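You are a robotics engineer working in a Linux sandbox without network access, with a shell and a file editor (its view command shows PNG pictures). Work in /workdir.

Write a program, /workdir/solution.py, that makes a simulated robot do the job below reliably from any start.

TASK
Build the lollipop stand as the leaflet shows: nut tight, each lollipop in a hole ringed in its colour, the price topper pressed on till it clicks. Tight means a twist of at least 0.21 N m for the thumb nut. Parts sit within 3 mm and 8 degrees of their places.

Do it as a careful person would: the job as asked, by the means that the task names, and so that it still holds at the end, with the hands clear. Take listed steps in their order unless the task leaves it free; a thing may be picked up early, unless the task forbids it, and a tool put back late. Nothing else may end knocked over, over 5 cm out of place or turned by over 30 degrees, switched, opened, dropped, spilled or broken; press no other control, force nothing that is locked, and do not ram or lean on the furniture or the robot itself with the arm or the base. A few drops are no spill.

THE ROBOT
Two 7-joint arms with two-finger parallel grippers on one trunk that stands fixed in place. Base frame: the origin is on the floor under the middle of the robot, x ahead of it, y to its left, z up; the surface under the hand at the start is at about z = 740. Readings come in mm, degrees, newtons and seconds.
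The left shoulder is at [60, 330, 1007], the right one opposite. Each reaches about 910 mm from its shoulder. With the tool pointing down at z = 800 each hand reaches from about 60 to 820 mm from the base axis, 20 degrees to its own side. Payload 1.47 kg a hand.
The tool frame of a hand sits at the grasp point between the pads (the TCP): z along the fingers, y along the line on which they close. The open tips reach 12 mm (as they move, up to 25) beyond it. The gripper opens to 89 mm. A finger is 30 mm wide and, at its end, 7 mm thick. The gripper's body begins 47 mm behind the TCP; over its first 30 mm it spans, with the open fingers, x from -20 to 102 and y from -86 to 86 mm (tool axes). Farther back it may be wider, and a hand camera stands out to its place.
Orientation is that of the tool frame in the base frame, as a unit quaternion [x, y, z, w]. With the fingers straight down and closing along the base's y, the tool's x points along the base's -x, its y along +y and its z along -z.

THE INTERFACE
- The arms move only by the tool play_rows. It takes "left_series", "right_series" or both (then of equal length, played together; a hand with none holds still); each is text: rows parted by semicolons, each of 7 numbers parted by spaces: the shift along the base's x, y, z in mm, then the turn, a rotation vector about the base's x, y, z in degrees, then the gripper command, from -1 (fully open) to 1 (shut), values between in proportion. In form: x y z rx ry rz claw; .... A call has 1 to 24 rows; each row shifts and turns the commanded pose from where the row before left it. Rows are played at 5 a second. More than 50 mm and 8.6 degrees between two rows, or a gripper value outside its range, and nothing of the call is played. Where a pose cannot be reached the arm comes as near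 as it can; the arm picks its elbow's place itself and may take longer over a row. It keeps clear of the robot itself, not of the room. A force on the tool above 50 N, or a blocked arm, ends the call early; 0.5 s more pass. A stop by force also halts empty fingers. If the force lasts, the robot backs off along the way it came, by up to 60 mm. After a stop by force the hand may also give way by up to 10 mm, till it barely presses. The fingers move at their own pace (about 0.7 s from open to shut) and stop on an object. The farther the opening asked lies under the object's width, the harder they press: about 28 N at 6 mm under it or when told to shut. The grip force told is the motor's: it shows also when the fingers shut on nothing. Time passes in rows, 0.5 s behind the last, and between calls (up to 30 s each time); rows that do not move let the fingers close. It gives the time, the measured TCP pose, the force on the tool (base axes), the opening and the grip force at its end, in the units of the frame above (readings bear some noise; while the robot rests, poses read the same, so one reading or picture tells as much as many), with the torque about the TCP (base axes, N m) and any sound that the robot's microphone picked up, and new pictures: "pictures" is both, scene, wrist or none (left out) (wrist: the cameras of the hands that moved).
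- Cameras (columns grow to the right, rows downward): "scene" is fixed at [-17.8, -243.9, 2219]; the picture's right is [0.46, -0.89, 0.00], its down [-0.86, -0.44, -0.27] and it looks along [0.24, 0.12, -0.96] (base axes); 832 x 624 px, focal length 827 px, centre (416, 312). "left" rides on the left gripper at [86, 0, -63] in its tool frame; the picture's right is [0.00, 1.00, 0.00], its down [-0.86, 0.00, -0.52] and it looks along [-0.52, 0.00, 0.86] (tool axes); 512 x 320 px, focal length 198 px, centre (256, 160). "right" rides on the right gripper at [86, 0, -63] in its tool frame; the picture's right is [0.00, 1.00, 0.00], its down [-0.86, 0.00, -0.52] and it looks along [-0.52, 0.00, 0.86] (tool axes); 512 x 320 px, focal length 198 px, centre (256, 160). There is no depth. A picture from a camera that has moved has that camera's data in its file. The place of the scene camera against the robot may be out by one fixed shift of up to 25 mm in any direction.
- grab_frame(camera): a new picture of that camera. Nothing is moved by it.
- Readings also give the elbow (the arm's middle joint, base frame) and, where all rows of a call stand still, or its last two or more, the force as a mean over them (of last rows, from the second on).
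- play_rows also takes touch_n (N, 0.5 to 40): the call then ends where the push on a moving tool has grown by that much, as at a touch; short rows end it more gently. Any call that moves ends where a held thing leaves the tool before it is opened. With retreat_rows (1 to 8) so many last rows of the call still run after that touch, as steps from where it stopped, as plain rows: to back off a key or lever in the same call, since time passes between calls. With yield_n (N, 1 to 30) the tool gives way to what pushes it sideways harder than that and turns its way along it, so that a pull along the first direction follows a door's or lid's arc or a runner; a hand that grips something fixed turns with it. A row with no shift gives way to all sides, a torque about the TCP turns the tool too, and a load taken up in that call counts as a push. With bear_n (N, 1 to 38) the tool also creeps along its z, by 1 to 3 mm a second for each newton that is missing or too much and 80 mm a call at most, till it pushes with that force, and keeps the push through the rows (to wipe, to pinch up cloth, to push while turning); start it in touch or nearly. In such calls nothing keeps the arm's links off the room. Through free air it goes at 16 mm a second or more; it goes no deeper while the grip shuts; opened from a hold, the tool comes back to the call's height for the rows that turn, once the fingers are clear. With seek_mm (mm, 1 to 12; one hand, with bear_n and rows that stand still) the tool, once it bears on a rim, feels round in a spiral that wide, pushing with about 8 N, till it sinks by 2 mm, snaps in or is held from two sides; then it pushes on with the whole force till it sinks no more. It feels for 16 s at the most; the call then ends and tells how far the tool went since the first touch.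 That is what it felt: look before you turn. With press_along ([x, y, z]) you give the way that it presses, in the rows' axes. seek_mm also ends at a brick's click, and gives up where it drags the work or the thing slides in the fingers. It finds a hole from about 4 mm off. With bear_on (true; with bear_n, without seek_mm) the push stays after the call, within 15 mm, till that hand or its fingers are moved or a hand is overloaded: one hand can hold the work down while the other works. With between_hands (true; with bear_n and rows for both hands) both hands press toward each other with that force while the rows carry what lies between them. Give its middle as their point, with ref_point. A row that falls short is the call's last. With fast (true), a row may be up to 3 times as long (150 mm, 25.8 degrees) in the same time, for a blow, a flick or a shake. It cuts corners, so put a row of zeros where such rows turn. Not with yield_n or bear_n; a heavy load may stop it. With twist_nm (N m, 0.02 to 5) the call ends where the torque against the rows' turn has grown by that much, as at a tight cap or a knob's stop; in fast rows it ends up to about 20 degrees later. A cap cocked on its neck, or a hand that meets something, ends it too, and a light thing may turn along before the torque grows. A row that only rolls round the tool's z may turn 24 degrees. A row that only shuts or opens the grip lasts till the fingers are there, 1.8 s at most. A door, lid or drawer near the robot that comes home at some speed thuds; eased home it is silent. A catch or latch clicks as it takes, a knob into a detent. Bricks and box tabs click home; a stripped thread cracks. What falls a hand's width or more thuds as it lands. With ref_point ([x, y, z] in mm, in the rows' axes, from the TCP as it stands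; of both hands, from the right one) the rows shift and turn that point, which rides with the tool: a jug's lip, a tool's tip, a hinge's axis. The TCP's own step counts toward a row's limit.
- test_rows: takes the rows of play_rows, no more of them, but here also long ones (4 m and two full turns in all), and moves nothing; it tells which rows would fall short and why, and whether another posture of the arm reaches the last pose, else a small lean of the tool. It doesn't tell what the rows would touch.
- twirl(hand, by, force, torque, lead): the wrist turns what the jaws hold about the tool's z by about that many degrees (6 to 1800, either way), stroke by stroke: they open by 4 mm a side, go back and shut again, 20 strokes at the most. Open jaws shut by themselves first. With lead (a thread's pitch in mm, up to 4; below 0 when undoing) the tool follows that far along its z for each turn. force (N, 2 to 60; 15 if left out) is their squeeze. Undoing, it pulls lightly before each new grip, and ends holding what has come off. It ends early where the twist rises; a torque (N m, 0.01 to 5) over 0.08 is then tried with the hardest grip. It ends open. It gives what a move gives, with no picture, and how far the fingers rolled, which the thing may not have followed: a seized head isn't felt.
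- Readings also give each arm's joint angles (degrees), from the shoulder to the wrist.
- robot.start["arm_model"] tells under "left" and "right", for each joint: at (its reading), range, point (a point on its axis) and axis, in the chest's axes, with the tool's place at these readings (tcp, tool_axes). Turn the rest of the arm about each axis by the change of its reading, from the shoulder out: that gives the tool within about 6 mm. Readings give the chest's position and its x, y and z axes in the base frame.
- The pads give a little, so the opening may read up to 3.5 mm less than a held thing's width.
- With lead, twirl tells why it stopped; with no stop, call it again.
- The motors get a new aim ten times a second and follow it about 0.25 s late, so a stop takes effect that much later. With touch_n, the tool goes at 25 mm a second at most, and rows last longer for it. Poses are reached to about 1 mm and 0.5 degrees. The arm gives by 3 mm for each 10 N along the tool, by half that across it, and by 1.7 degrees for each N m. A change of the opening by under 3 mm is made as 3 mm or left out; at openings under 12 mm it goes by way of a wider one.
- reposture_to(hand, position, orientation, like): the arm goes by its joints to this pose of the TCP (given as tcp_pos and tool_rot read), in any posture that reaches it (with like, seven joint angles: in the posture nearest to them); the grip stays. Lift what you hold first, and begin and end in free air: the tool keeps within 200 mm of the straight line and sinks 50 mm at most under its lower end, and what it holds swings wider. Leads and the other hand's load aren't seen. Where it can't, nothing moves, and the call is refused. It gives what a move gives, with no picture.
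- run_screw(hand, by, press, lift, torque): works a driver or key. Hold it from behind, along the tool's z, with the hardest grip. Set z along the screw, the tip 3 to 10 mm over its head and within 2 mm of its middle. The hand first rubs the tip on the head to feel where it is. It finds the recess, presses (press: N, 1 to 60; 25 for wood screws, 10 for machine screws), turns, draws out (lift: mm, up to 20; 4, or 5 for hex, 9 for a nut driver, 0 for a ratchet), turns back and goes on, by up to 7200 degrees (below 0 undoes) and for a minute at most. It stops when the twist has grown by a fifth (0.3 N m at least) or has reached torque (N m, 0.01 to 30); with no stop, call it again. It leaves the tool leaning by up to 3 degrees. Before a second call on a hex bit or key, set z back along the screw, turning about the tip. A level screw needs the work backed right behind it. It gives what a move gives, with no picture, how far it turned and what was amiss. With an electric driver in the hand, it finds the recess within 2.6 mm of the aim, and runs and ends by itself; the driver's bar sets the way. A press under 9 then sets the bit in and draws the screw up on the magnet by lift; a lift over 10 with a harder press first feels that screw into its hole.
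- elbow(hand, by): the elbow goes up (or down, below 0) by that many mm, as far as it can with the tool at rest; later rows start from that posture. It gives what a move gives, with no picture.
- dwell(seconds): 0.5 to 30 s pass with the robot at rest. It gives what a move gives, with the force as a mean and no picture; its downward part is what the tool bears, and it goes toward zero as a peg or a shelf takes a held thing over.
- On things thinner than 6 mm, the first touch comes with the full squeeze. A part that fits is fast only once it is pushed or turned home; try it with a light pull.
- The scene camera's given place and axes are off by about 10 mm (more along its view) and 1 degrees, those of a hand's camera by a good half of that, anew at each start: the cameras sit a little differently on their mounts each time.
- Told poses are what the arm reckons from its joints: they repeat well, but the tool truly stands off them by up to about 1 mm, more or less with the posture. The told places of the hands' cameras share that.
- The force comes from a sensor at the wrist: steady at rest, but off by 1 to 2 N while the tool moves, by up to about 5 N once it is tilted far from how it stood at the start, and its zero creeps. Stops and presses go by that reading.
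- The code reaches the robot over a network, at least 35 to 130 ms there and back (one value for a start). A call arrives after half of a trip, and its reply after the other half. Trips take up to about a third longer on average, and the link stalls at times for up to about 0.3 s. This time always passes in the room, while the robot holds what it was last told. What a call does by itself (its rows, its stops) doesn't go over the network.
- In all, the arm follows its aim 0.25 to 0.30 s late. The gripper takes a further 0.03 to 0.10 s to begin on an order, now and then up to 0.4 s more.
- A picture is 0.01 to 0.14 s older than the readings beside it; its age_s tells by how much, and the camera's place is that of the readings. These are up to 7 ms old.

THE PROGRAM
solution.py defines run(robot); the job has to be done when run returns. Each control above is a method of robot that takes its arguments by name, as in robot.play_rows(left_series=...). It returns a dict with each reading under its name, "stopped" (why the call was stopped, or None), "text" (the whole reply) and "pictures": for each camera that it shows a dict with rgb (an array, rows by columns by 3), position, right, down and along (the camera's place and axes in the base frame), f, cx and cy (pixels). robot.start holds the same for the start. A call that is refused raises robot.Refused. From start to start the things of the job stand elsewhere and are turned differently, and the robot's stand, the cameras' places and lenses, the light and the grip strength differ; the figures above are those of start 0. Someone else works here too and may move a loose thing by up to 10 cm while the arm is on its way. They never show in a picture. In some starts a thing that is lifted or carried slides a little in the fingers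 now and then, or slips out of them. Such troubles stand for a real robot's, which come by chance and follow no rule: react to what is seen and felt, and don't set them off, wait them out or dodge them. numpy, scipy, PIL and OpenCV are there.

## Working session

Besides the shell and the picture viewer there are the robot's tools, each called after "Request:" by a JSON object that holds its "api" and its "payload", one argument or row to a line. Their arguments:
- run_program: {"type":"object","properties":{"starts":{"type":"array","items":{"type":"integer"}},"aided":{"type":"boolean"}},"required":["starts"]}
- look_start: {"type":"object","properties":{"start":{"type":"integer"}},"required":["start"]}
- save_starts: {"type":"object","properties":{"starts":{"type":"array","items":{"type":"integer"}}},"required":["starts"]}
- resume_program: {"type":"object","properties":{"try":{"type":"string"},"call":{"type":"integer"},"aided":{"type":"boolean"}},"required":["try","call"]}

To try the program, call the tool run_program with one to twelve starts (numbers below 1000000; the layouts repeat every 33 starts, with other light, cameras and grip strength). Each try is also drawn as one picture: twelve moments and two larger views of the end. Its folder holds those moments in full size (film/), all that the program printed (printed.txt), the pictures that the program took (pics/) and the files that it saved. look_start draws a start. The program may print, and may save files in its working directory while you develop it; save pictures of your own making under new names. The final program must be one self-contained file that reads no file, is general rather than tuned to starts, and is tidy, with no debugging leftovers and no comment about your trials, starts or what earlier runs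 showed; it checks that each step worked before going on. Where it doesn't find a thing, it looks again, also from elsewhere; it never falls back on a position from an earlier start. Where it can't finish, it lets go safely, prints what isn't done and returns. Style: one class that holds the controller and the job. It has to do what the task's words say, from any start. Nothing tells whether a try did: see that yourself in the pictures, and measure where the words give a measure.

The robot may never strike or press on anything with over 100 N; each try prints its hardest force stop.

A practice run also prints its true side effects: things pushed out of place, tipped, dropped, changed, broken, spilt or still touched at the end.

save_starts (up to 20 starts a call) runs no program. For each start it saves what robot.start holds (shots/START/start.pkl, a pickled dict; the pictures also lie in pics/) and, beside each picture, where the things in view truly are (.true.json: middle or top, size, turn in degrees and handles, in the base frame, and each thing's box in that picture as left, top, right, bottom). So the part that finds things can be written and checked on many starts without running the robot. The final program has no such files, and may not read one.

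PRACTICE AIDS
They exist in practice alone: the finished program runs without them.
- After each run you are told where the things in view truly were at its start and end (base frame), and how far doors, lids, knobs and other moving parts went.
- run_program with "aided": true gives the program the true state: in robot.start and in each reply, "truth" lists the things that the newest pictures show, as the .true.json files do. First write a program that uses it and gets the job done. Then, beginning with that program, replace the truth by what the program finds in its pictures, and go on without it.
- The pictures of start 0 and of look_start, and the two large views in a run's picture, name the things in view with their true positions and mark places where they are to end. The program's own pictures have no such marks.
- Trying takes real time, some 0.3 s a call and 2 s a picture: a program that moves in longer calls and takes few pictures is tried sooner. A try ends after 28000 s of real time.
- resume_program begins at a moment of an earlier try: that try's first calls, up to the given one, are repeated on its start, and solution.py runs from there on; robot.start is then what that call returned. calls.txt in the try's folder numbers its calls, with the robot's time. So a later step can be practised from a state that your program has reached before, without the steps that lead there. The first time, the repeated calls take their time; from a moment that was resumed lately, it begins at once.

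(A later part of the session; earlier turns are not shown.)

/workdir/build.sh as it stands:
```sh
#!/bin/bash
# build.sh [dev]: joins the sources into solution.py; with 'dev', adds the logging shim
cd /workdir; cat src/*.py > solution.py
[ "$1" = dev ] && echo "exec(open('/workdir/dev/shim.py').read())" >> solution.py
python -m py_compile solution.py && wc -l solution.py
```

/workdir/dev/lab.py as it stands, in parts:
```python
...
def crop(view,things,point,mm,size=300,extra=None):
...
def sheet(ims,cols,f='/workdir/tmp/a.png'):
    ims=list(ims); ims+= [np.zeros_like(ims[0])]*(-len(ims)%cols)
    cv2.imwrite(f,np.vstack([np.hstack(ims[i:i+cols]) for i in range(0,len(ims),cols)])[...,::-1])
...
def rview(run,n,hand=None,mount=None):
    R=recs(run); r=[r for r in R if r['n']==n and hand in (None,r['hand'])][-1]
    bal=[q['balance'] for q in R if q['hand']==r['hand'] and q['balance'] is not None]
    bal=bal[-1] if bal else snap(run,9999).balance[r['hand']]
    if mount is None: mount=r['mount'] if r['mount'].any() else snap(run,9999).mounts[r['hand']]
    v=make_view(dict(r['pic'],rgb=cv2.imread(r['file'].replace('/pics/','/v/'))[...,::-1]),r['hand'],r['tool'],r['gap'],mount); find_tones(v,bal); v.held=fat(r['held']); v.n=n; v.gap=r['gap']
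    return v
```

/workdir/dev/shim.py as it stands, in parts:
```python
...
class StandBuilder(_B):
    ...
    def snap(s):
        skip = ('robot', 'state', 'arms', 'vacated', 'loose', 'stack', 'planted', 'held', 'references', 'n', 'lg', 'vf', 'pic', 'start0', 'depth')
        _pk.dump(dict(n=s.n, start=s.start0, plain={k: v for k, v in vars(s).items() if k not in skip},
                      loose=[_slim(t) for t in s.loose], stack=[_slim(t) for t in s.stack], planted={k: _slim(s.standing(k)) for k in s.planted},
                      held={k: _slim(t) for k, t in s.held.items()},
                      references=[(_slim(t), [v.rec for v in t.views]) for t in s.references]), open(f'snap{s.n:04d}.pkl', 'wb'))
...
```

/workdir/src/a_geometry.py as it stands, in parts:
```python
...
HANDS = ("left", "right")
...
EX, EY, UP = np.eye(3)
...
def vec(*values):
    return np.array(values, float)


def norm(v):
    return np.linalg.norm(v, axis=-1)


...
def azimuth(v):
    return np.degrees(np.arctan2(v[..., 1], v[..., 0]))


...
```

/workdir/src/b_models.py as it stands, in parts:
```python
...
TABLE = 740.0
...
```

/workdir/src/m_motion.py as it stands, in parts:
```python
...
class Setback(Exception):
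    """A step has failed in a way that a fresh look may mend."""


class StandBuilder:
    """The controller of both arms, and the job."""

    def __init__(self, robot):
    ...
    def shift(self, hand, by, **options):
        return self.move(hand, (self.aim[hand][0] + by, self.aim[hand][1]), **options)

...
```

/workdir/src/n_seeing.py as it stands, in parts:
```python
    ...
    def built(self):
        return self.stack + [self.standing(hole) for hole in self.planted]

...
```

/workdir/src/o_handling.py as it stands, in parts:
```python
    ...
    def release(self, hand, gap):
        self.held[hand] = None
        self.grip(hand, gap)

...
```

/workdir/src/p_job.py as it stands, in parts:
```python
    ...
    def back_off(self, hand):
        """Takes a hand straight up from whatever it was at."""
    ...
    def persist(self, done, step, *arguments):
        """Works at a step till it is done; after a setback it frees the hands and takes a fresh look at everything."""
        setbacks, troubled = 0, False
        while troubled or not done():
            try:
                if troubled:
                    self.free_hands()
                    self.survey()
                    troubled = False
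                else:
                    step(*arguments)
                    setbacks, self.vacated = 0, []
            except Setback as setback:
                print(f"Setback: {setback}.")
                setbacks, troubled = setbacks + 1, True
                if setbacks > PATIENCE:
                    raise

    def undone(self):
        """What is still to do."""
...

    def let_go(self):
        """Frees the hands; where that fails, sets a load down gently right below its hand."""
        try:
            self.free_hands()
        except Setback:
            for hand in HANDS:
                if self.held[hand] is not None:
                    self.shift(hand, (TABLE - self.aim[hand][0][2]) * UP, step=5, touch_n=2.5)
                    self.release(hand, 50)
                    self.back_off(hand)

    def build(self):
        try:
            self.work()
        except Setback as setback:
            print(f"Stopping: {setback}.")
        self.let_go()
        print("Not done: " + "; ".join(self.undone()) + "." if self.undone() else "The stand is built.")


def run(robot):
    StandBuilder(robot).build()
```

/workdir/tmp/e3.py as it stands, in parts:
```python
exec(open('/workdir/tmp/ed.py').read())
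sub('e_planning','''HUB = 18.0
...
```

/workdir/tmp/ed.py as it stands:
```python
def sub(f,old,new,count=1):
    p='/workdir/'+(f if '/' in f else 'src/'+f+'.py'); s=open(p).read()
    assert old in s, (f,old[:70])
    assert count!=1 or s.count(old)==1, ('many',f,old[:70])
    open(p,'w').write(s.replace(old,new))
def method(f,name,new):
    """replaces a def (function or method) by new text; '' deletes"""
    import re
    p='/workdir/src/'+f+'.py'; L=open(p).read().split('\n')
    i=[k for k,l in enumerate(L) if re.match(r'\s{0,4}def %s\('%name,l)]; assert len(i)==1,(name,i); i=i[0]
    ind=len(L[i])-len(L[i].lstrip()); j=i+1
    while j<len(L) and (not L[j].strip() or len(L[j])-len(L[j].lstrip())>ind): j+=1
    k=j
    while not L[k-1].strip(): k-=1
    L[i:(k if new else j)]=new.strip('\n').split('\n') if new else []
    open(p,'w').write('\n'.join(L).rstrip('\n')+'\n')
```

```bash
cd /workdir && cat > tmp/t8.py <<'EOF'
exec(open('/workdir/tmp/t1.py').read())
run='032_start92'
S=snap(run,362); v=rview(run,366)
for t in S.loose:
    if norm(t.place[:2]-vec(320,-250))<150: print(t.kind,t.place,azimuth(t.rot[:,2]),np.degrees(np.arcsin(t.rot[2,2])))
ims=[crop(v,[],vec(320,-251,748),90,500),crop(v,S.loose,vec(320,-251,748),90,500,extra=np.array([[320,-251,748.]]))]
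sheet(ims,2)
EOF
python tmp/t8.py; ./lg 032_start92 369 400 | head -50
```

```text
green [ 356.75 -230.65  752.5 ] -151.0 -7.494717453926686
green [ 349.58 -278.83  752.5 ] -129.5 12.005282546073314
yellow [ 405.47 -189.49  752.5 ] 148.5 -7.494717453926686
yellow [ 263.63 -267.    752.5 ] -166.5 -13.494717453926686
 369 813.7 r7 touch_n=5 l [318.8,-255.0,786.1] g15.9 F[-0.2,-0.6,-0.9] T
!! SETBACK the fingers met something on their way to the green
# free_hands @369
 370 814.7 r1 l [318.8,-255.1,785.9] g30.8 F[-0.1,-0.3,-1.1] 
 371 816.0 r4 l [318.4,-255.1,850.1] g30.8 F[0.3,-0.5,-1.0] 
 372 817.8 r1 r [305.7,-561.1,1040.6] g50.0 F[-0.4,-0.3,-0.1] 
 374 823.2 r20 l [309.8,557.1,1039.5] g30.8 F[0.2,-0.4,-1.5] 
# survey @374
 375 826.4 r13 [pic] l [470.4,96.9,1010.2] g88.3 F[-0.4,-0.1,-0.1] r [464.6,-500.7,1010.3] g88.8 F[0.5,0.0,0.8] 
 376 828.2 r6 [pic] l [469.8,286.7,1010.4] g88.3 F[-0.4,-1.0,-0.5] r [464.9,-310.1,1010.1] g88.8 F[0.4,-0.1,0.4] 
 377 830.1 r6 [pic] l [470.0,477.3,1010.2] g88.3 F[-0.8,-0.8,-0.4] r [464.9,-120.3,1010.3] g88.8 F[0.2,-0.2,0.4] 
 378 834.1 r17 [pic] l [569.5,557.0,1010.3] g88.3 F[0.7,-0.8,-0.8] r [564.4,-40.8,1009.6] g88.8 F[-0.8,-0.6,-0.3] 
 379 836.8 r6 [pic] l [569.8,367.5,1009.8] g88.3 F[0.6,-1.0,-1.0] r [564.6,-229.8,1010.4] g88.8 F[-0.5,-0.8,-0.1] 
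 380 838.6 r6 [pic] l [569.2,176.6,1010.9] g88.3 F[1.0,-1.0,-1.0] r [564.4,-420.4,1010.9] g88.8 F[-0.2,-0.6,-0.5] 
 => survey missing [] planted 5 
 foot[395.2 3.2 740. ] yaw38.2 s0.94 st1.00
 block[ 451.3 -376.5 740. ] yaw-0.5 s0.63 st1.00
 leaflet[721.4 13.5 740. ] yaw9.2 s0.56 st1.00
 peg block[ 480.6 -230.1 740. ] yaw-0.7 s0.65 st1.00
 topper[ 677.9 -457.3 750.1] az106 el-4 s0.77 st1.00
 green[ 468.3 -296. 752.5] az-48 el21 s0.71 st0.44
 green[ 356.6 -230.9 752.5] az-151 el-7 s0.72 st0.32
 green[ 334.9 -286.3 752.5] az-143 el-7 s0.70 st0.23
 yellow[ 500.5 -137. 752.5] az-102 el3 s0.75 st0.43
 yellow[ 405.6 -189.7 752.5] az148 el-7 s0.66 st0.31
 yellow[ 263.3 -267.9 752.5] az-166 el-13 s0.64 st0.28
 yellow[ 651.2 -247.2 752.5] az-47 el-7 s0.66 st0.27 cpu7.1
# plant green @380
## pick green[ 356.6 -230.9 752.5] az-151 el-7 s0.72 grasp(left [ 319.3 -251.5 766.5] lean[0. 0. 0.] yaw29 o16 w4.0 c4.4) @380
 382 851.7 r7 r [305.6,-561.0,1041.3] g88.8 F[-0.5,-0.2,0.0] 
 383 852.9 elbow r0 by=300 r [305.6,-560.7,1040.8] g88.8 F[0.2,-0.3,0.2] right hand out of reach, approached as far as the arm can: row 1
 384 853.8 elbow r0 by=300 l [569.1,177.5,1010.6] g88.3 F[0.6,-1.3,-0.6] left hand out of reach, approached as far as the arm can: row 1
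 387 858.7 r17 [pic] l [318.7,-253.6,841.4] g44.3 F[0.1,-0.2,-0.8] 
 388 860.7 r1 l [318.7,-254.8,841.4] g16.5 F[-0.2,-0.5,-1.0] 
 389 861.6 r1 l [319.2,-254.9,798.2] g16.5 F[-0.3,-0.2,-1.4] 
 390 863.6 r7 touch_n=5 l [318.7,-252.6,766.5] g16.5 F[0.2,-0.5,-0.9] 
 391 864.6 r1 l [318.8,-252.6,766.6] g4.1 F[0.2,-0.6,-1.0] 
 392 865.6 r2 l [318.9,-252.4,778.6] g4.1 F[0.1,-0.6,-1.4] 
 393 866.7 r3 l [319.5,-252.5,841.8] g4.1 F[-0.4,-0.4,-1.4] 
 => pick ['green[-43.6 0. 14.3] az0 el7 s0.64'] cpu0.8
## hand_over left 0 pose([ 0. 0. -15.] lean[0. 0. 0.] yaw-0) @393
 394 868.5 elbow r0 by=300 l [318.9,-252.9,841.2] g4.1 F[-0.5,-0.4,-1.1] left hand out of reach, approached as far as the arm can: row 1
 396 874.7 r24 l [427.1,167.8,954.0] g4.1 F[0.9,-1.4,-1.6] 
 397 876.7 r7 l [459.1,290.3,842.9] g4.1 F[1.2,-1.7,-1.5] 
 400 882.1 r20 r [454.3,207.9,906.2] g45.1 F[0.3,-0.2,0.8] 
```

View /workdir/tmp/a.png

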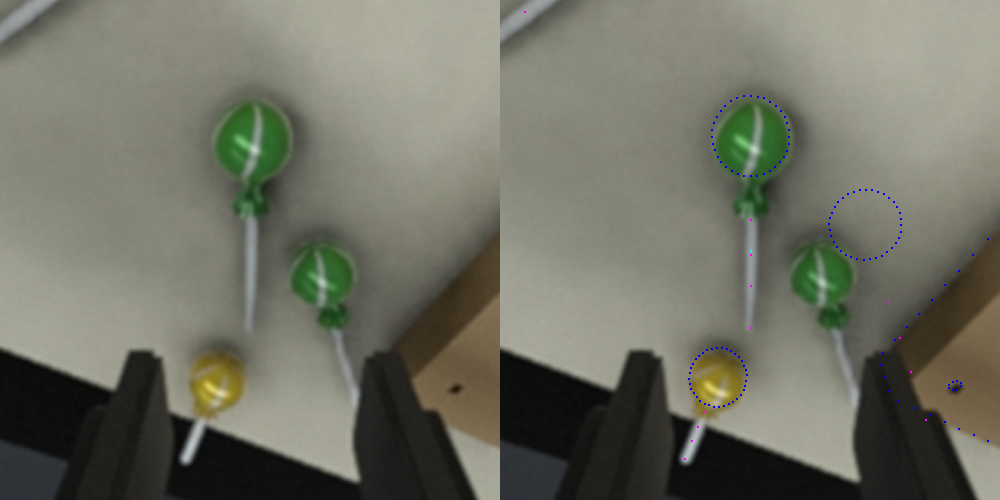

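```bash
cd /workdir && cat > tmp/t9.py <<'EOF'
import re,glob,collections
C=collections.Counter(); n=0
for f in sorted(glob.glob('/workdir/runs/0[23]*/log.txt')):
    t=open(f).read()
    if not t.startswith('# survey @0'): continue
    n+=1; L=t.split('\n')
    for i,l in enumerate(L):
        if 'SETBACK' in l:
            ctx=next((x for x in L[i::-1] if x.startswith('#') or x.startswith('   =>')),'')
            key=re.sub(r'\b(red|green|yellow)\b','lolly',re.sub(r'\b(left|right)\b','X',l[11:60])),' '.join(ctx.split()[:2])
            C[key]+=1
            if 'slipped' in l and 'pick' not in ctx.split()[:2]+[''] or 'slipped' in l and ctx.startswith('   =>'): print(f.split('/')[3],l[11:],'|',ctx[:30],'|',re.sub(r' F\[.*e\d+','',L[i-1])[:90])
print(n)
for k,v in C.most_common(): print(v,k)
EOF
python tmp/t9.py
```

```text
025_start53 the red has slipped out of the right hand | ## hand_over right 0 pose([  0 |    265  669.9  r22   r [458.6,201.6,833.4] g0.0 stopped in row 22 (right hand): the held t
028_start55 the red has slipped out of the left hand | ## lay_down left @279 |    281  700.2  r24   l [595.3,352.3,855.8] g14.8 stopped in row 17 (left hand): the held t
028_start55 the green has slipped out of the right hand |    => hand_over ['green[ 0.  0 |    438  992.7  r24   r [479.0,216.0,920.2] g14.8 stopped in row 14 (right hand): the held 
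028_start59 the green has slipped out of the left hand | ## hand_over left 0 pose([  0. |    397  904.9  r7   l [458.0,291.2,841.5] g0.0 stops so far: 1, the hardest at 50 N | stop
028_start59 the green has slipped out of the right hand |    => hand_over ['green[ 0.  0 |    528 1124.0  r24   r [435.8,195.8,990.9] g14.7 heard: thud, thud | stops so far: 1, the 
028_start62 the red has slipped out of the left hand |    => hand_over ['red[ 0.  0.  |    231  568.7  r23  [pic] l [480.6,-16.4,982.4] g14.8 heard: thud, thud, thud | stopped in
028_start65 the yellow has slipped out of the left hand |    => hand_over ['yellow[ 0.   |    463  921.4  r24   l [498.8,86.2,990.4] g15.2 heard: thud | stopped in row 12 (left hand
032_start68 the yellow has slipped out of the left hand | ## hand_over left -10 pose([   |    627 1155.0  r13   l [400.0,-5.6,843.1] g0.0 heard: thud | stopped in row 13 (left hand)
032_start69 the green has slipped out of the left hand | ## hand_over left 0 pose([  0. |    464  869.5  r13   l [473.8,-201.0,844.9] g0.0 stopped in row 12 (left hand): the held t
032_start73 the large tier has slipped out of the left hand |    => pick ['large tier[14.5 - |     61  126.0  r21  [pic] l [697.3,315.8,1058.8] g21.6 heard: thud | stopped in row 6 (lef
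032_start84 the yellow has slipped out of the right hand | ## hand_over right 0 pose([  0 |    594 1180.9  r11   r [398.4,53.3,885.8] g0.0 heard: thud, thud | stopped in row 11 (righ
43
22 ('the lolly is not where it was', '## pick')
15 ('no lolly is to be seen', '# plant')
10 ('the lolly has slipped out of the X hand', '## pick')
7 ('the stand is not to be seen', '## sight_stand')
6 ('the small tier met no seat', '## lower')
5 ('the small tier has slipped out of the X hand', '## pick')
5 ('the lolly has slipped out of the X hand', '## hand_over')
4 ('the topper does not go onto the stud', '=> check_stand')
4 ('the lolly has slipped out of the X hand', '=> hand_over')
3 ('no hand can take the topper', '## relocate')
3 ('the fingers met something on their way to the gre', '## pick')
2 ('the lolly lollipop sits askew in the fingers', '## aim_stick')
2 ('the fingers did not close on the small tier', '## pick')
2 ('the topper is not where it was', '## pick')
2 ('the fingers did not close on the large tier', '## pick')
2 ('the spacer has slipped out of the X hand', '## pick')
2 ('the fingers did not close on the collar', '## pick')
2 ('the X hand finds no way to where it is needed', '### pick')
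2 ('reposture_to was refused (it found no way there; ', '## hand_over')
1 ('the lolly has slipped out of the X hand', '### pick')
1 ('the X hand finds no way to where it is needed', '## lay_down')
1 ('the lolly lollipop does not go into its hole', '=> aim_stick')
1 ('the fingers met something on their way to the lolly', '### pick')
1 ('no hand can take the lolly', '## relocate')
1 ('the lolly lollipop does not stand in its hole', '=> aim_stick')
1 ('no hand can bring the lolly to the stand', '=> relocate')
1 ('the lolly has slipped out of the X hand', '## lay_down')
1 ('the lolly ring is not where it was', '=> aim_stick')
1 ('the fingers met something on their way to the yel', '## pick')
1 ('the X hand met something on its way', '## hand_over')
1 ('the topper does not sit in the X hand as it s', '## hand_over')
1 ('the fingers did not close on the spacer', '## pick')
1 ('the X hand finds no way to where it is needed', '### lay_down')
1 ('the X hand finds no way to where it is needed', '## pick')
1 ('the large tier has slipped out of the X hand', '=> pick')
1 ('the large tier has slipped out of the X hand', '## pick')
1 ('the fingers did not close on the lolly', '## pick')
```

```bash
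cd /workdir && cat > tmp/e1.py <<'EOF'
exec(open('/workdir/tmp/ed.py').read())
sub('m_motion','''    """A step has failed in a way that a fresh look may mend."""
''','''    """A step has failed in a way that a fresh look may mend."""


# Pictures that give a fit or a plan nothing to work with count as a setback too.
TROUBLES = (Setback, ValueError, IndexError, cv2.error)
''')
sub('p_job','''            except Setback as setback:
                print(f"Setback: {setback}.")
''','''            except TROUBLES as trouble:
                print(f"Setback: {trouble}.")
''')
method('p_job','let_go','''    def let_go(self):
        """Sets a load that found no better place down gently, right below its hand."""
        for hand in HANDS:
            if self.held[hand] is not None:
                self.shift(hand, (TABLE - self.aim[hand][0][2]) * UP, step=5, touch_n=2.5)
                self.release(hand, 50)
                self.back_off(hand)
''')
s=open('/workdir/src/p_job.py').read()
a=s.index('    def build(self):'); b=s.index('def run(robot)')
s=s[:a]+'''    def build(self):
        """Does the job, leaves the hands empty and clear, and tells what is not done."""
        for stage in (self.work, self.free_hands, self.let_go):
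            try:
                stage()
            except TROUBLES as trouble:
                print(f"Stopping: {trouble}.")
        print("Not done: " + "; ".join(self.undone()) + "." if self.undone() else "The stand is built.")


'''+s[b:]
open('/workdir/src/p_job.py','w').write(s)
EOF
python tmp/e1.py && tail -32 src/p_job.py && ./build.sh dev && grep -n '^# ' runs/032_start75/log.txt | head -12; python -m pyflakes --version; python -m pycodestyle --version
```

```text
                self.persist(lambda: not self.holes(colour), self.plant, colour)
            self.persist(lambda: len(self.stack) > len(COLUMN) + 1, self.crown)
            self.free_hands()
            self.survey()
            if not any(self.holes(colour) for colour in COLOURS):
                return

    def find_foot(self):
        self.survey()
        if not self.stack:
            raise Setback("the stand's foot is not to be seen")

    def let_go(self):
        """Sets a load that found no better place down gently, right below its hand."""
        for hand in HANDS:
            if self.held[hand] is not None:
                self.shift(hand, (TABLE - self.aim[hand][0][2]) * UP, step=5, touch_n=2.5)
                self.release(hand, 50)
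                self.back_off(hand)

    def build(self):
        """Does the job, leaves the hands empty and clear, and tells what is not done."""
        for stage in (self.work, self.free_hands, self.let_go):
            try:
                stage()
            except TROUBLES as trouble:
                print(f"Stopping: {trouble}.")
        print("Not done: " + "; ".join(self.undone()) + "." if self.undone() else "The stand is built.")


def run(robot):
    StandBuilder(robot).build()
2187 solution.py
1:# survey @0
33:# thread spacer 16 (35,39) @7
71:# thread large tier 38 (30,34) @44
99:# thread spacer 80 (27,31) @64
129:# thread small tier 102 (0,-12,12) @88
158:# thread collar 140 (0,-10,10) @110
184:# thread nut 149 (0) @128
212:# plant red @147
246:# plant red @180
281:# plant red @214
317:# plant red @248
364:# plant green @296
python3.13: No module named pyflakes
python3.13: No module named pycodestyle
```

```bash
cd /workdir && cat > dev/patch.py <<'EOF'
_screw = StandBuilder.screw
def _once(s, hand):
    if not getattr(s, 'skipped', 0):
        s.skipped = 1; s.release(hand, 50); return
    _screw(s, hand)
StandBuilder.screw = _once
_ho = StandBuilder.hand_over
def _fail(s, *a):
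    globals()['PATIENCE'] = 0
    globals()['free_spot'] = lambda *a: None
    raise Setback('test')
StandBuilder.hand_over = _fail
EOF
echo "032_start75 128" > dev/resume.txt
```

```text
(no output)
```

Request:
{"api": "resume_program", "payload": {
  "try": "032_start75",
  "call": 128
}}

```text
start 75: the program ran to its end; ended at 459 s after 44 calls; force stops 0; side effects: none; picture: runs/033_start75/film.png
truly, at the start (base frame, mm): stand foot middle [541.0, 204.0, 828.0], turned 156.0 degrees; large tier middle [500.0, 444.0, 761.0], turned -78.0 degrees; small tier middle [312.0, 571.0, 759.0], turned 178.0 degrees; spacer middle [678.0, 530.0, 751.0], turned -110.0 degrees; spacer middle [301.0, 699.0, 751.0], turned -158.0 degrees; collar middle [408.0, 294.0, 744.0], turned -67.0 degrees; red lollipop middle [350.0, 150.0, 748.0], turned 174.0 degrees; red lollipop middle [275.0, -73.0, 748.0], turned -127.0 degrees; red lollipop middle [324.0, -83.0, 748.0], turned 157.0 degrees; red lollipop middle [333.0, -3.0, 748.0], turned 61.0 degrees; green lollipop middle [550.0, -274.0, 748.0], turned 113.0 degrees; green lollipop middle [576.0, -314.0, 748.0], turned -97.0 degrees; green lollipop middle [646.0, -96.0, 748.0], turned -121.0 degrees; green lollipop middle [697.0, -71.0, 748.0], turned -131.0 degrees; yellow lollipop middle [297.0, 186.0, 748.0], turned 4.0 degrees; yellow lollipop middle [284.0, -278.0, 748.0], turned -172.0 degrees
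truly, at the end (base frame, mm): stand foot middle [541.0, 204.0, 828.0], turned 156.0 degrees; large tier middle [541.0, 204.0, 799.0], turned -113.0 degrees; small tier middle [541.0, 204.0, 861.0], turned 151.0 degrees; collar middle [540.0, 204.0, 884.0], turned 129.0 degrees; red lollipop middle [352.0, 150.0, 748.0], turned 175.0 degrees; red lollipop middle [275.0, -73.0, 748.0], turned -127.0 degrees; red lollipop middle [324.0, -83.0, 748.0], turned 157.0 degrees; red lollipop middle [333.0, -3.0, 748.0], turned 61.0 degrees; green lollipop middle [646.0, -96.0, 748.0], turned -121.0 degrees; green lollipop middle [697.0, -71.0, 748.0], turned -131.0 degrees; yellow lollipop middle [297.0, 186.0, 748.0], turned 4.0 degrees; yellow lollipop middle [657.0, -229.0, 748.0], turned 125.0 degrees; yellow lollipop middle [395.0, 96.0, 748.0], turned -9.0 degrees; thumb nut middle [541.0, 204.0, 896.0], turned -15.0 degrees; price topper middle [684.0, -161.0, 748.0], turned -126.0 degrees; peg block middle [480.0, -30.0, 751.0], turned -90.0 degrees
[166 plant] Setback: test.
Stopping: test.
[168 lay_down] Stopping: there is no room to lay the red down.
Not done: stand 4 red lollipop(s); stand 4 green lollipop(s); stand 4 yellow lollipop(s); press the topper on.
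calls 172 t 459.0 cpu 5 stack 7 planted 0 tight True
```

```bash
cd /workdir && rm dev/patch.py; W=330 ./lg 033_start75 128 175; grep -h twirl runs/032_start*/log.txt | sed -E 's/J\[[^]]*\] e[0-9]+//' | cut -c1-330 | head -12
```

```text
 131 242.6 r10 [pic] l [410.6,-39.9,840.5] g49.9 F[0.1,-0.3,0.3] 
 132 243.6 r1 l [411.2,-40.3,798.0] g49.9 F[0.2,0.1,0.3] 
 133 245.6 r7 touch_n=5 l [411.3,-40.5,765.8] g49.9 F[0.2,-0.1,0.3] 
 134 246.8 r1 l [411.4,-40.5,766.0] g29.1 F[0.2,0.0,0.6] 
 135 247.8 r2 l [410.8,-40.3,778.0] g29.1 F[0.0,-0.4,0.2] 
 136 249.1 r3 l [411.0,-39.8,841.7] g29.1 F[0.0,-0.6,0.2] 
 => pick ['nut[-0.1 -0. 26. ] yaw-30.1 s0.65'] cpu0.5
 139 252.2 r10 [pic] l [540.1,204.8,956.1] g29.1 F[0.1,-0.1,0.1] 
## check_stand left @139
 => check_stand small tier[540.9 204.4 842. ] yaw68.1 s0.00 cpu0.0
## lower left 149 0.0 @139
 140 253.3 r2 l [540.3,204.4,944.6] g29.1 F[-0.1,-0.3,0.1] 
 141 254.3 r2 l [540.3,204.4,944.7] g29.1 F[0.2,-0.4,0.0] 
 142 255.3 r2 l [541.4,204.7,944.6] g29.1 F[-0.2,0.0,0.2] 
 143 256.8 r6 touch_n=4 l [541.1,204.5,941.8] g29.1 F[-0.2,-0.4,-0.1] T
 144 260.9 r4 bear_n=5 seek_mm=4 l [540.7,204.1,922.4] g29.1 F[0.6,-0.8,0.7] the left tool went since the first touch: [-0.6, -0.3, -19.5] | stopped in row 4 (left hand): it sank and bears again, or is held from two sides; the commanded pose is now the measured one
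 145 262.0 r7 touch_n=4 l [540.7,204.1,922.4] g29.1 F[0.4,-0.8,0.6] T
 => lower ['nut[-0.1 -0. 26. ] yaw-30.1 s0.65'] cpu0.0
 146 263.0 r1 l [540.7,204.1,922.5] g49.9 F[0.0,-0.4,0.3] 
 147 264.3 r3 [pic] l [540.9,204.6,961.4] g49.9 F[0.0,-0.2,0.1] 
## check_stand left @147
 => check_stand small tier[540.9 204.4 842. ] yaw68.1 s0.00 cpu0.0
# tighten @147
 149 267.3 r11 [pic] l [540.7,204.4,993.7] g49.9 F[-0.1,-0.1,-0.1] 
## check_stand left @149
 => check_stand small tier[540.9 204.4 842. ] yaw68.1 s0.00 cpu0.0
 150 269.1 r6 l [540.3,204.6,943.7] g49.9 F[0.1,-0.2,0.2] 
 151 270.8 r5 touch_n=4 l [540.2,204.6,918.2] g49.9 F[0.3,-0.1,0.4] 
 152 272.0 r1 l [540.7,204.5,918.5] g29.4 F[0.4,-0.3,0.5] 
## screw left @152
 153 332.6 twirl r0 by=1080 force=20 torque=0.3 lead=1.25 l [541.2,204.1,915.3] g44.3 F[0.0,-0.3,0.4] fingers rolled: 960.0 | strokes: 6
 154 393.4 twirl r0 by=1080 force=20 torque=0.3 lead=1.25 l [539.7,204.1,913.6] g44.3 F[0.1,-0.3,0.3] fingers rolled: 900.0 | strokes: 6
 155 430.0 twirl r0 by=1080 force=20 torque=0.3 lead=1.25 l [540.8,204.2,913.9] g44.0 F[0.0,0.0,0.5] fingers rolled: 336.0 | strokes: 4 | stopped: the twist at the wrist rose to the torque asked for
 => screw [] cpu0.2
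 156 431.2 r3 [pic] l [540.4,204.5,961.0] g44.0 F[0.3,-0.1,-0.1] 
## check_stand left @156
 => check_stand small tier[540.9 204.4 842. ] yaw68.1 s0.00 cpu0.0
 => tighten [] cpu0.4
# plant red @156
## pick red[355.7 185.1 752.5] az-98 el-7 s0.72 grasp(right [350.1 142.8 766.5] lean[0. 0. 0.] yaw-98 o26 w4.0 c0.3) @156
 158 437.3 r16 l [309.9,559.9,1039.3] g44.0 F[-0.1,0.1,0.0] 
 160 441.6 r18 [pic] r [350.8,142.6,840.9] g44.0 F[0.0,-0.1,0.6] 
 161 443.1 r1 r [350.9,142.1,840.8] g26.0 F[0.0,-0.1,0.6] 
 162 443.9 r1 r [350.6,140.5,798.3] g26.0 F[-0.1,-0.1,0.3] 
 163 445.9 r7 touch_n=5 r [350.6,139.7,765.7] g26.0 F[0.1,0.3,0.5] 
 164 446.9 r1 r [350.4,139.3,765.3] g4.0 F[-0.1,0.1,0.4] 
 165 448.0 r2 r [351.0,139.8,778.3] g4.0 F[0.2,0.2,0.4] 
 166 449.2 r3 r [350.4,139.6,841.3] g4.0 F[0.0,0.2,0.0] 
 => pick ['red[43.5 -0. 13.3] az-180 el7 s0.89'] cpu0.2
!! SETBACK test
# free_hands @166
 167 450.2 r1 l [310.4,559.4,1039.4] g49.9 F[-0.1,-0.3,0.0] 
 168 451.0 r1 r [351.2,139.3,849.7] g4.0 F[0.0,0.1,0.3] 
## lay_down right @168
!! SETBACK there is no room to lay the red down
 169 455.4 r22 touch_n=2.5 r [351.0,139.8,765.1] g4.0 F[0.1,0.3,0.9] T
 170 456.6 r1 r [350.9,139.7,765.1] g49.9 F[0.0,0.3,0.6] 
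 171 457.4 r1 r [350.9,139.6,765.0] g49.9 F[0.0,0.3,0.6] 
 172 459.0 r5 r [351.4,139.2,850.9] g49.9 F[0.1,0.2,0.4] 
   165  341.9 twirl r0 by=1080 force=20 torque=0.3 lead=1.25  l [579.4,56.0,919.3] g44.5 F[0.0,0.4,0.1] M[-0.06,-0.01,0.01]  fingers rolled: 960.0 | strokes: 6
   166  402.5 twirl r0 by=1080 force=20 torque=0.3 lead=1.25  l [579.1,56.3,915.5] g44.5 F[0.0,0.3,-0.1] M[-0.04,-0.01,0.01]  fingers rolled: 920.0 | strokes: 6
   167  436.8 twirl r0 by=1080 force=20 torque=0.3 lead=1.25  l [579.1,56.2,914.0] g44.2 F[0.1,0.3,0.0] M[-0.05,0.01,0.02]  fingers rolled: 291.0 | strokes: 4 | stopped: the twist at the wrist rose to the torque asked for
   161  327.6 twirl r0 by=1080 force=20 torque=0.3 lead=1.25  l [596.7,-22.8,919.3] g44.1 F[-0.1,0.1,0.1] M[-0.02,-0.01,-0.01]  fingers rolled: 970.0 | strokes: 6
   162  387.9 twirl r0 by=1080 force=20 torque=0.3 lead=1.25  l [597.3,-23.2,916.1] g44.1 F[0.0,0.1,-0.1] M[-0.01,0.01,-0.01]  fingers rolled: 910.0 | strokes: 6
   163  421.7 twirl r0 by=1080 force=20 torque=0.3 lead=1.25  l [596.9,-21.5,915.8] g44.4 F[0.0,0.0,0.0] M[-0.01,0.01,-0.01]  fingers rolled: 283.0 | strokes: 4 | stopped: the twist at the wrist rose to the torque asked for
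   165  358.9 twirl r0 by=1080 force=20 torque=0.3 lead=1.25  r [610.6,-71.4,918.9] g44.0 F[-0.7,0.3,0.0] M[-0.03,-0.1,0.0]  fingers rolled: 990.0 | strokes: 7
   166  419.1 twirl r0 by=1080 force=20 torque=0.3 lead=1.25  r [610.0,-72.0,916.5] g44.0 F[-0.4,0.4,0.0] M[-0.06,-0.06,0.0]  fingers rolled: 900.0 | strokes: 6
   167  453.1 twirl r0 by=1080 force=20 torque=0.3 lead=1.25  r [609.8,-71.8,915.8] g44.0 F[-0.4,0.4,0.3] M[-0.05,-0.05,0.0]  fingers rolled: 283.0 | strokes: 4 | stopped: the twist at the wrist rose to the torque asked for
   206  486.5 twirl r0 by=1080 force=20 torque=0.3 lead=1.25  l [495.8,7.2,919.3] g44.9 F[-0.3,0.0,0.4] M[0.02,-0.04,0.0]  fingers rolled: 970.0 | strokes: 6
   207  546.8 twirl r0 by=1080 force=20 torque=0.3 lead=1.25  l [496.2,8.0,915.1] g44.4 F[-0.5,0.1,0.6] M[0.01,-0.07,0.0]  fingers rolled: 900.0 | strokes: 6
   208  580.7 twirl r0 by=1080 force=20 torque=0.3 lead=1.25  l [495.0,7.9,913.6] g44.9 F[-0.2,0.1,0.4] M[0.0,-0.01,0.0]  fingers rolled: 315.0 | strokes: 4 | stopped: the twist at the wrist rose to the torque asked for
```

```bash
cd /workdir && ./build.sh && cat > tmp/lint.py <<'EOF'
import ast,re,collections
src=open('/workdir/solution.py').read(); T=ast.parse(src)
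loads=collections.Counter(n.id for n in ast.walk(T) if isinstance(n,ast.Name) and isinstance(n.ctx,ast.Load))
attrs=collections.Counter(n.attr for n in ast.walk(T) if isinstance(n,ast.Attribute) and isinstance(n.ctx,ast.Load))
for n in T.body:
    names=[n.name] if isinstance(n,(ast.FunctionDef,ast.ClassDef)) else [x.id for t in getattr(n,'targets',[]) for x in ast.walk(t) if isinstance(x,ast.Name)] + [a.asname or a.name for a in getattr(n,'names',[])]
    for x in names:
        if not loads[x]: print('unused global',x)
    if isinstance(n,ast.ClassDef):
        for m in n.body:
            if isinstance(m,ast.FunctionDef) and not attrs[m.name]: print('unused method',m.name)
for f in ast.walk(T):
    if isinstance(f,ast.FunctionDef):
        L={n.id for n in ast.walk(f) if isinstance(n,ast.Name) and isinstance(n.ctx,ast.Load)}
        S={n.id for n in ast.walk(f) if isinstance(n,ast.Name) and isinstance(n.ctx,ast.Store)}|{a.arg for a in f.args.args}
        for x in S-L-{'_','self'}: print('unused local',f.name,x)
for n in ast.walk(T):
    if isinstance(n,ast.Attribute) and isinstance(n.ctx,ast.Store) and not attrs[n.attr]: print('unused attr',n.attr)
    if isinstance(n,ast.Call) and getattr(n.func,'id','') in('SimpleNamespace','altered','make_grasp'):
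        for k in n.keywords:
            if k.arg and not attrs[k.arg]: print('unused field',k.arg)
import builtins
defined={n.id for n in ast.walk(T) if isinstance(n,ast.Name) and isinstance(n.ctx,ast.Store)}|{n.name for n in ast.walk(T) if isinstance(n,(ast.FunctionDef,ast.ClassDef,ast.ExceptHandler))}|{n.arg for n in ast.walk(T) if isinstance(n,ast.arg)}|{a.asname or a.name for n in ast.walk(T) for a in getattr(n,'names',[]) if isinstance(a,ast.alias)}|set(dir(builtins))
print('undefined',set(loads)-defined)
meths={m.name for n in T.body if isinstance(n,ast.ClassDef) for m in n.body if isinstance(m,ast.FunctionDef)}|{n.attr for n in ast.walk(T) if isinstance(n,ast.Attribute) and isinstance(n.ctx,ast.Store)}
print('undefined self',{n.attr for n in ast.walk(T) if isinstance(n,ast.Attribute) and getattr(n.value,'id','')=='self'}-meths)
print('max len',max(map(len,src.split('\n'))),sum(len(l)>130 for l in src.split('\n')))
for tone in 'red yellow green wood table ground pale black dark stick white'.split(): print(tone,src.count(f'"{tone}"'),end='; ')
EOF
python tmp/lint.py; echo; grep -n 'open(\|exec(\|pickle\|truth\|imwrite\|print(\|TODO\|debug\|trial' solution.py | cut -c1-150; grep -n '^ *#' solution.py | cut -c1-170
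```

```text
2186 solution.py
unused method __init__
unused global run
undefined set()
undefined self set()
max len 137 6
red 6; yellow 8; green 2; wood 11; table 2; ground 3; pale 7; black 4; dark 4; stick 2; white 2; 
769:    trial = altered(thing, views=views, slack=level)
771:        fit([trial], (5, 3, 2, 1.5))
774:        merit = stick_merit(views, thing.kind, trial.place, ways)
775:        trial.rot, trial.stick = frame(ways[merit.argmax()], UP), merit.max()
777:        fit([trial], (6, 4, 2, 1.5))
778:    believed = credibility(trial) > (1.4 if thing.kind in SLEEVES else 1) and trial.stick > 0.12
779:    return altered(trial, slack=thing.slack) if believed else None
2133:                print(f"Setback: {trouble}.")
2181:                print(f"Stopping: {trouble}.")
2182:        print("Not done: " + "; ".join(self.undone()) + "." if self.undone() else "The stand is built.")
23:# ---------------------------------------------------------------- geometry
83:# -------------------------------------------------------------- kinematics
164:# ------------------------------------------------------------------ shapes
251:# -------------------------------------------------------------- the things
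257:# The small round parts, which may tip onto their rims when they fall: radius and height.
268:# How far a fit may move a thing: along x, y and z, and about them.
285:# Each kind's parts as they look, its solid, and its slack. Upright things have their origin on the table,
286:# a lollipop in its head with z along the stick, the topper in its socket's mouth with z toward the sign.
338:# ------------------------------------------------------------- the gripper
363:# ---------------------------------------------------------------- pictures
481:# ---------------------------------------------------------- fitting models
571:# ---------------------------------------------------------- finding things
575:# How each kind is searched for: its tone, the heights and outline at which that shows, and the turns to try.
828:# ---------------------------------------------------------------- planning
1193:# ----------------------------------------------------------------- the job
1195:# The parts in the leaflet's order, each with its seat's height over the table and the tool's leans that clear the post.
1202:# Passes over the table: x, the cameras' yaw, and the left hand's y at each stop; the right hand keeps 600 from it.
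1212:# Pictures that give a fit or a plan nothing to work with count as a setback too.
1238:    # ------------------------------------------------------------ controller
1440:    # ---------------------------------------------------------------- seeing
1591:    # -------------------------------------------------------------- handling
1730:    # ------------------------------------------------------------ the column
1910:    # --------------------------------------------------------- the lollipops
2038:    # ------------------------------------------------------------ the topper
2099:    # --------------------------------------------------------------- the job
```

```bash
cd /workdir && sed -i 's/\btrial\b/seen/g' src/d_detect.py && sed -i 's/^# ----------------------------------------------------------------- the job$/# ------------------------------------------------------------- the builder/' src/m_motion.py && ./build.sh && python tmp/lint.py | head -4 && sed -n 766,780p solution.py && tail -5 runs/031_start67/calls.txt | cut -c1-200; ls dev/patch.py; md5sum solution.py; cp solution.py bak/solution_final_a.py
```

```text
2186 solution.py
unused method __init__
unused global run
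undefined set()
undefined self set()
def refit(thing, views):
    """A loose thing as new views show it, if it still lies about where it did; else None."""
    level = np.minimum(thing.slack, vec(30, 30, 1, 3, 3, 30))
    seen = altered(thing, views=views, slack=level)
    if thing.kind in COLOURS:
        fit([seen], (5, 3, 2, 1.5))
        way = thing.rot[:, 2]
        ways = directions(azimuth(way) + np.arange(-24, 24.1, 0.5), [np.degrees(np.arcsin(way[2]))])
        merit = stick_merit(views, thing.kind, seen.place, ways)
        seen.rot, seen.stick = frame(ways[merit.argmax()], UP), merit.max()
    else:
        fit([seen], (6, 4, 2, 1.5))
    believed = credibility(seen) > (1.4 if thing.kind in SLEEVES else 1) and seen.stick > 0.12
    return altered(seen, slack=thing.slack) if believed else None

723 1336.9 s play_rows
724 1337.0 s test_rows
725 1341.0 s play_rows
726 1341.2 s test_rows
727 1343.3 s play_rows
6dee93b3cd8fd271d2f8edf514c1b715  solution.pyls: cannot access 'dev/patch.py': No such file or directory
```

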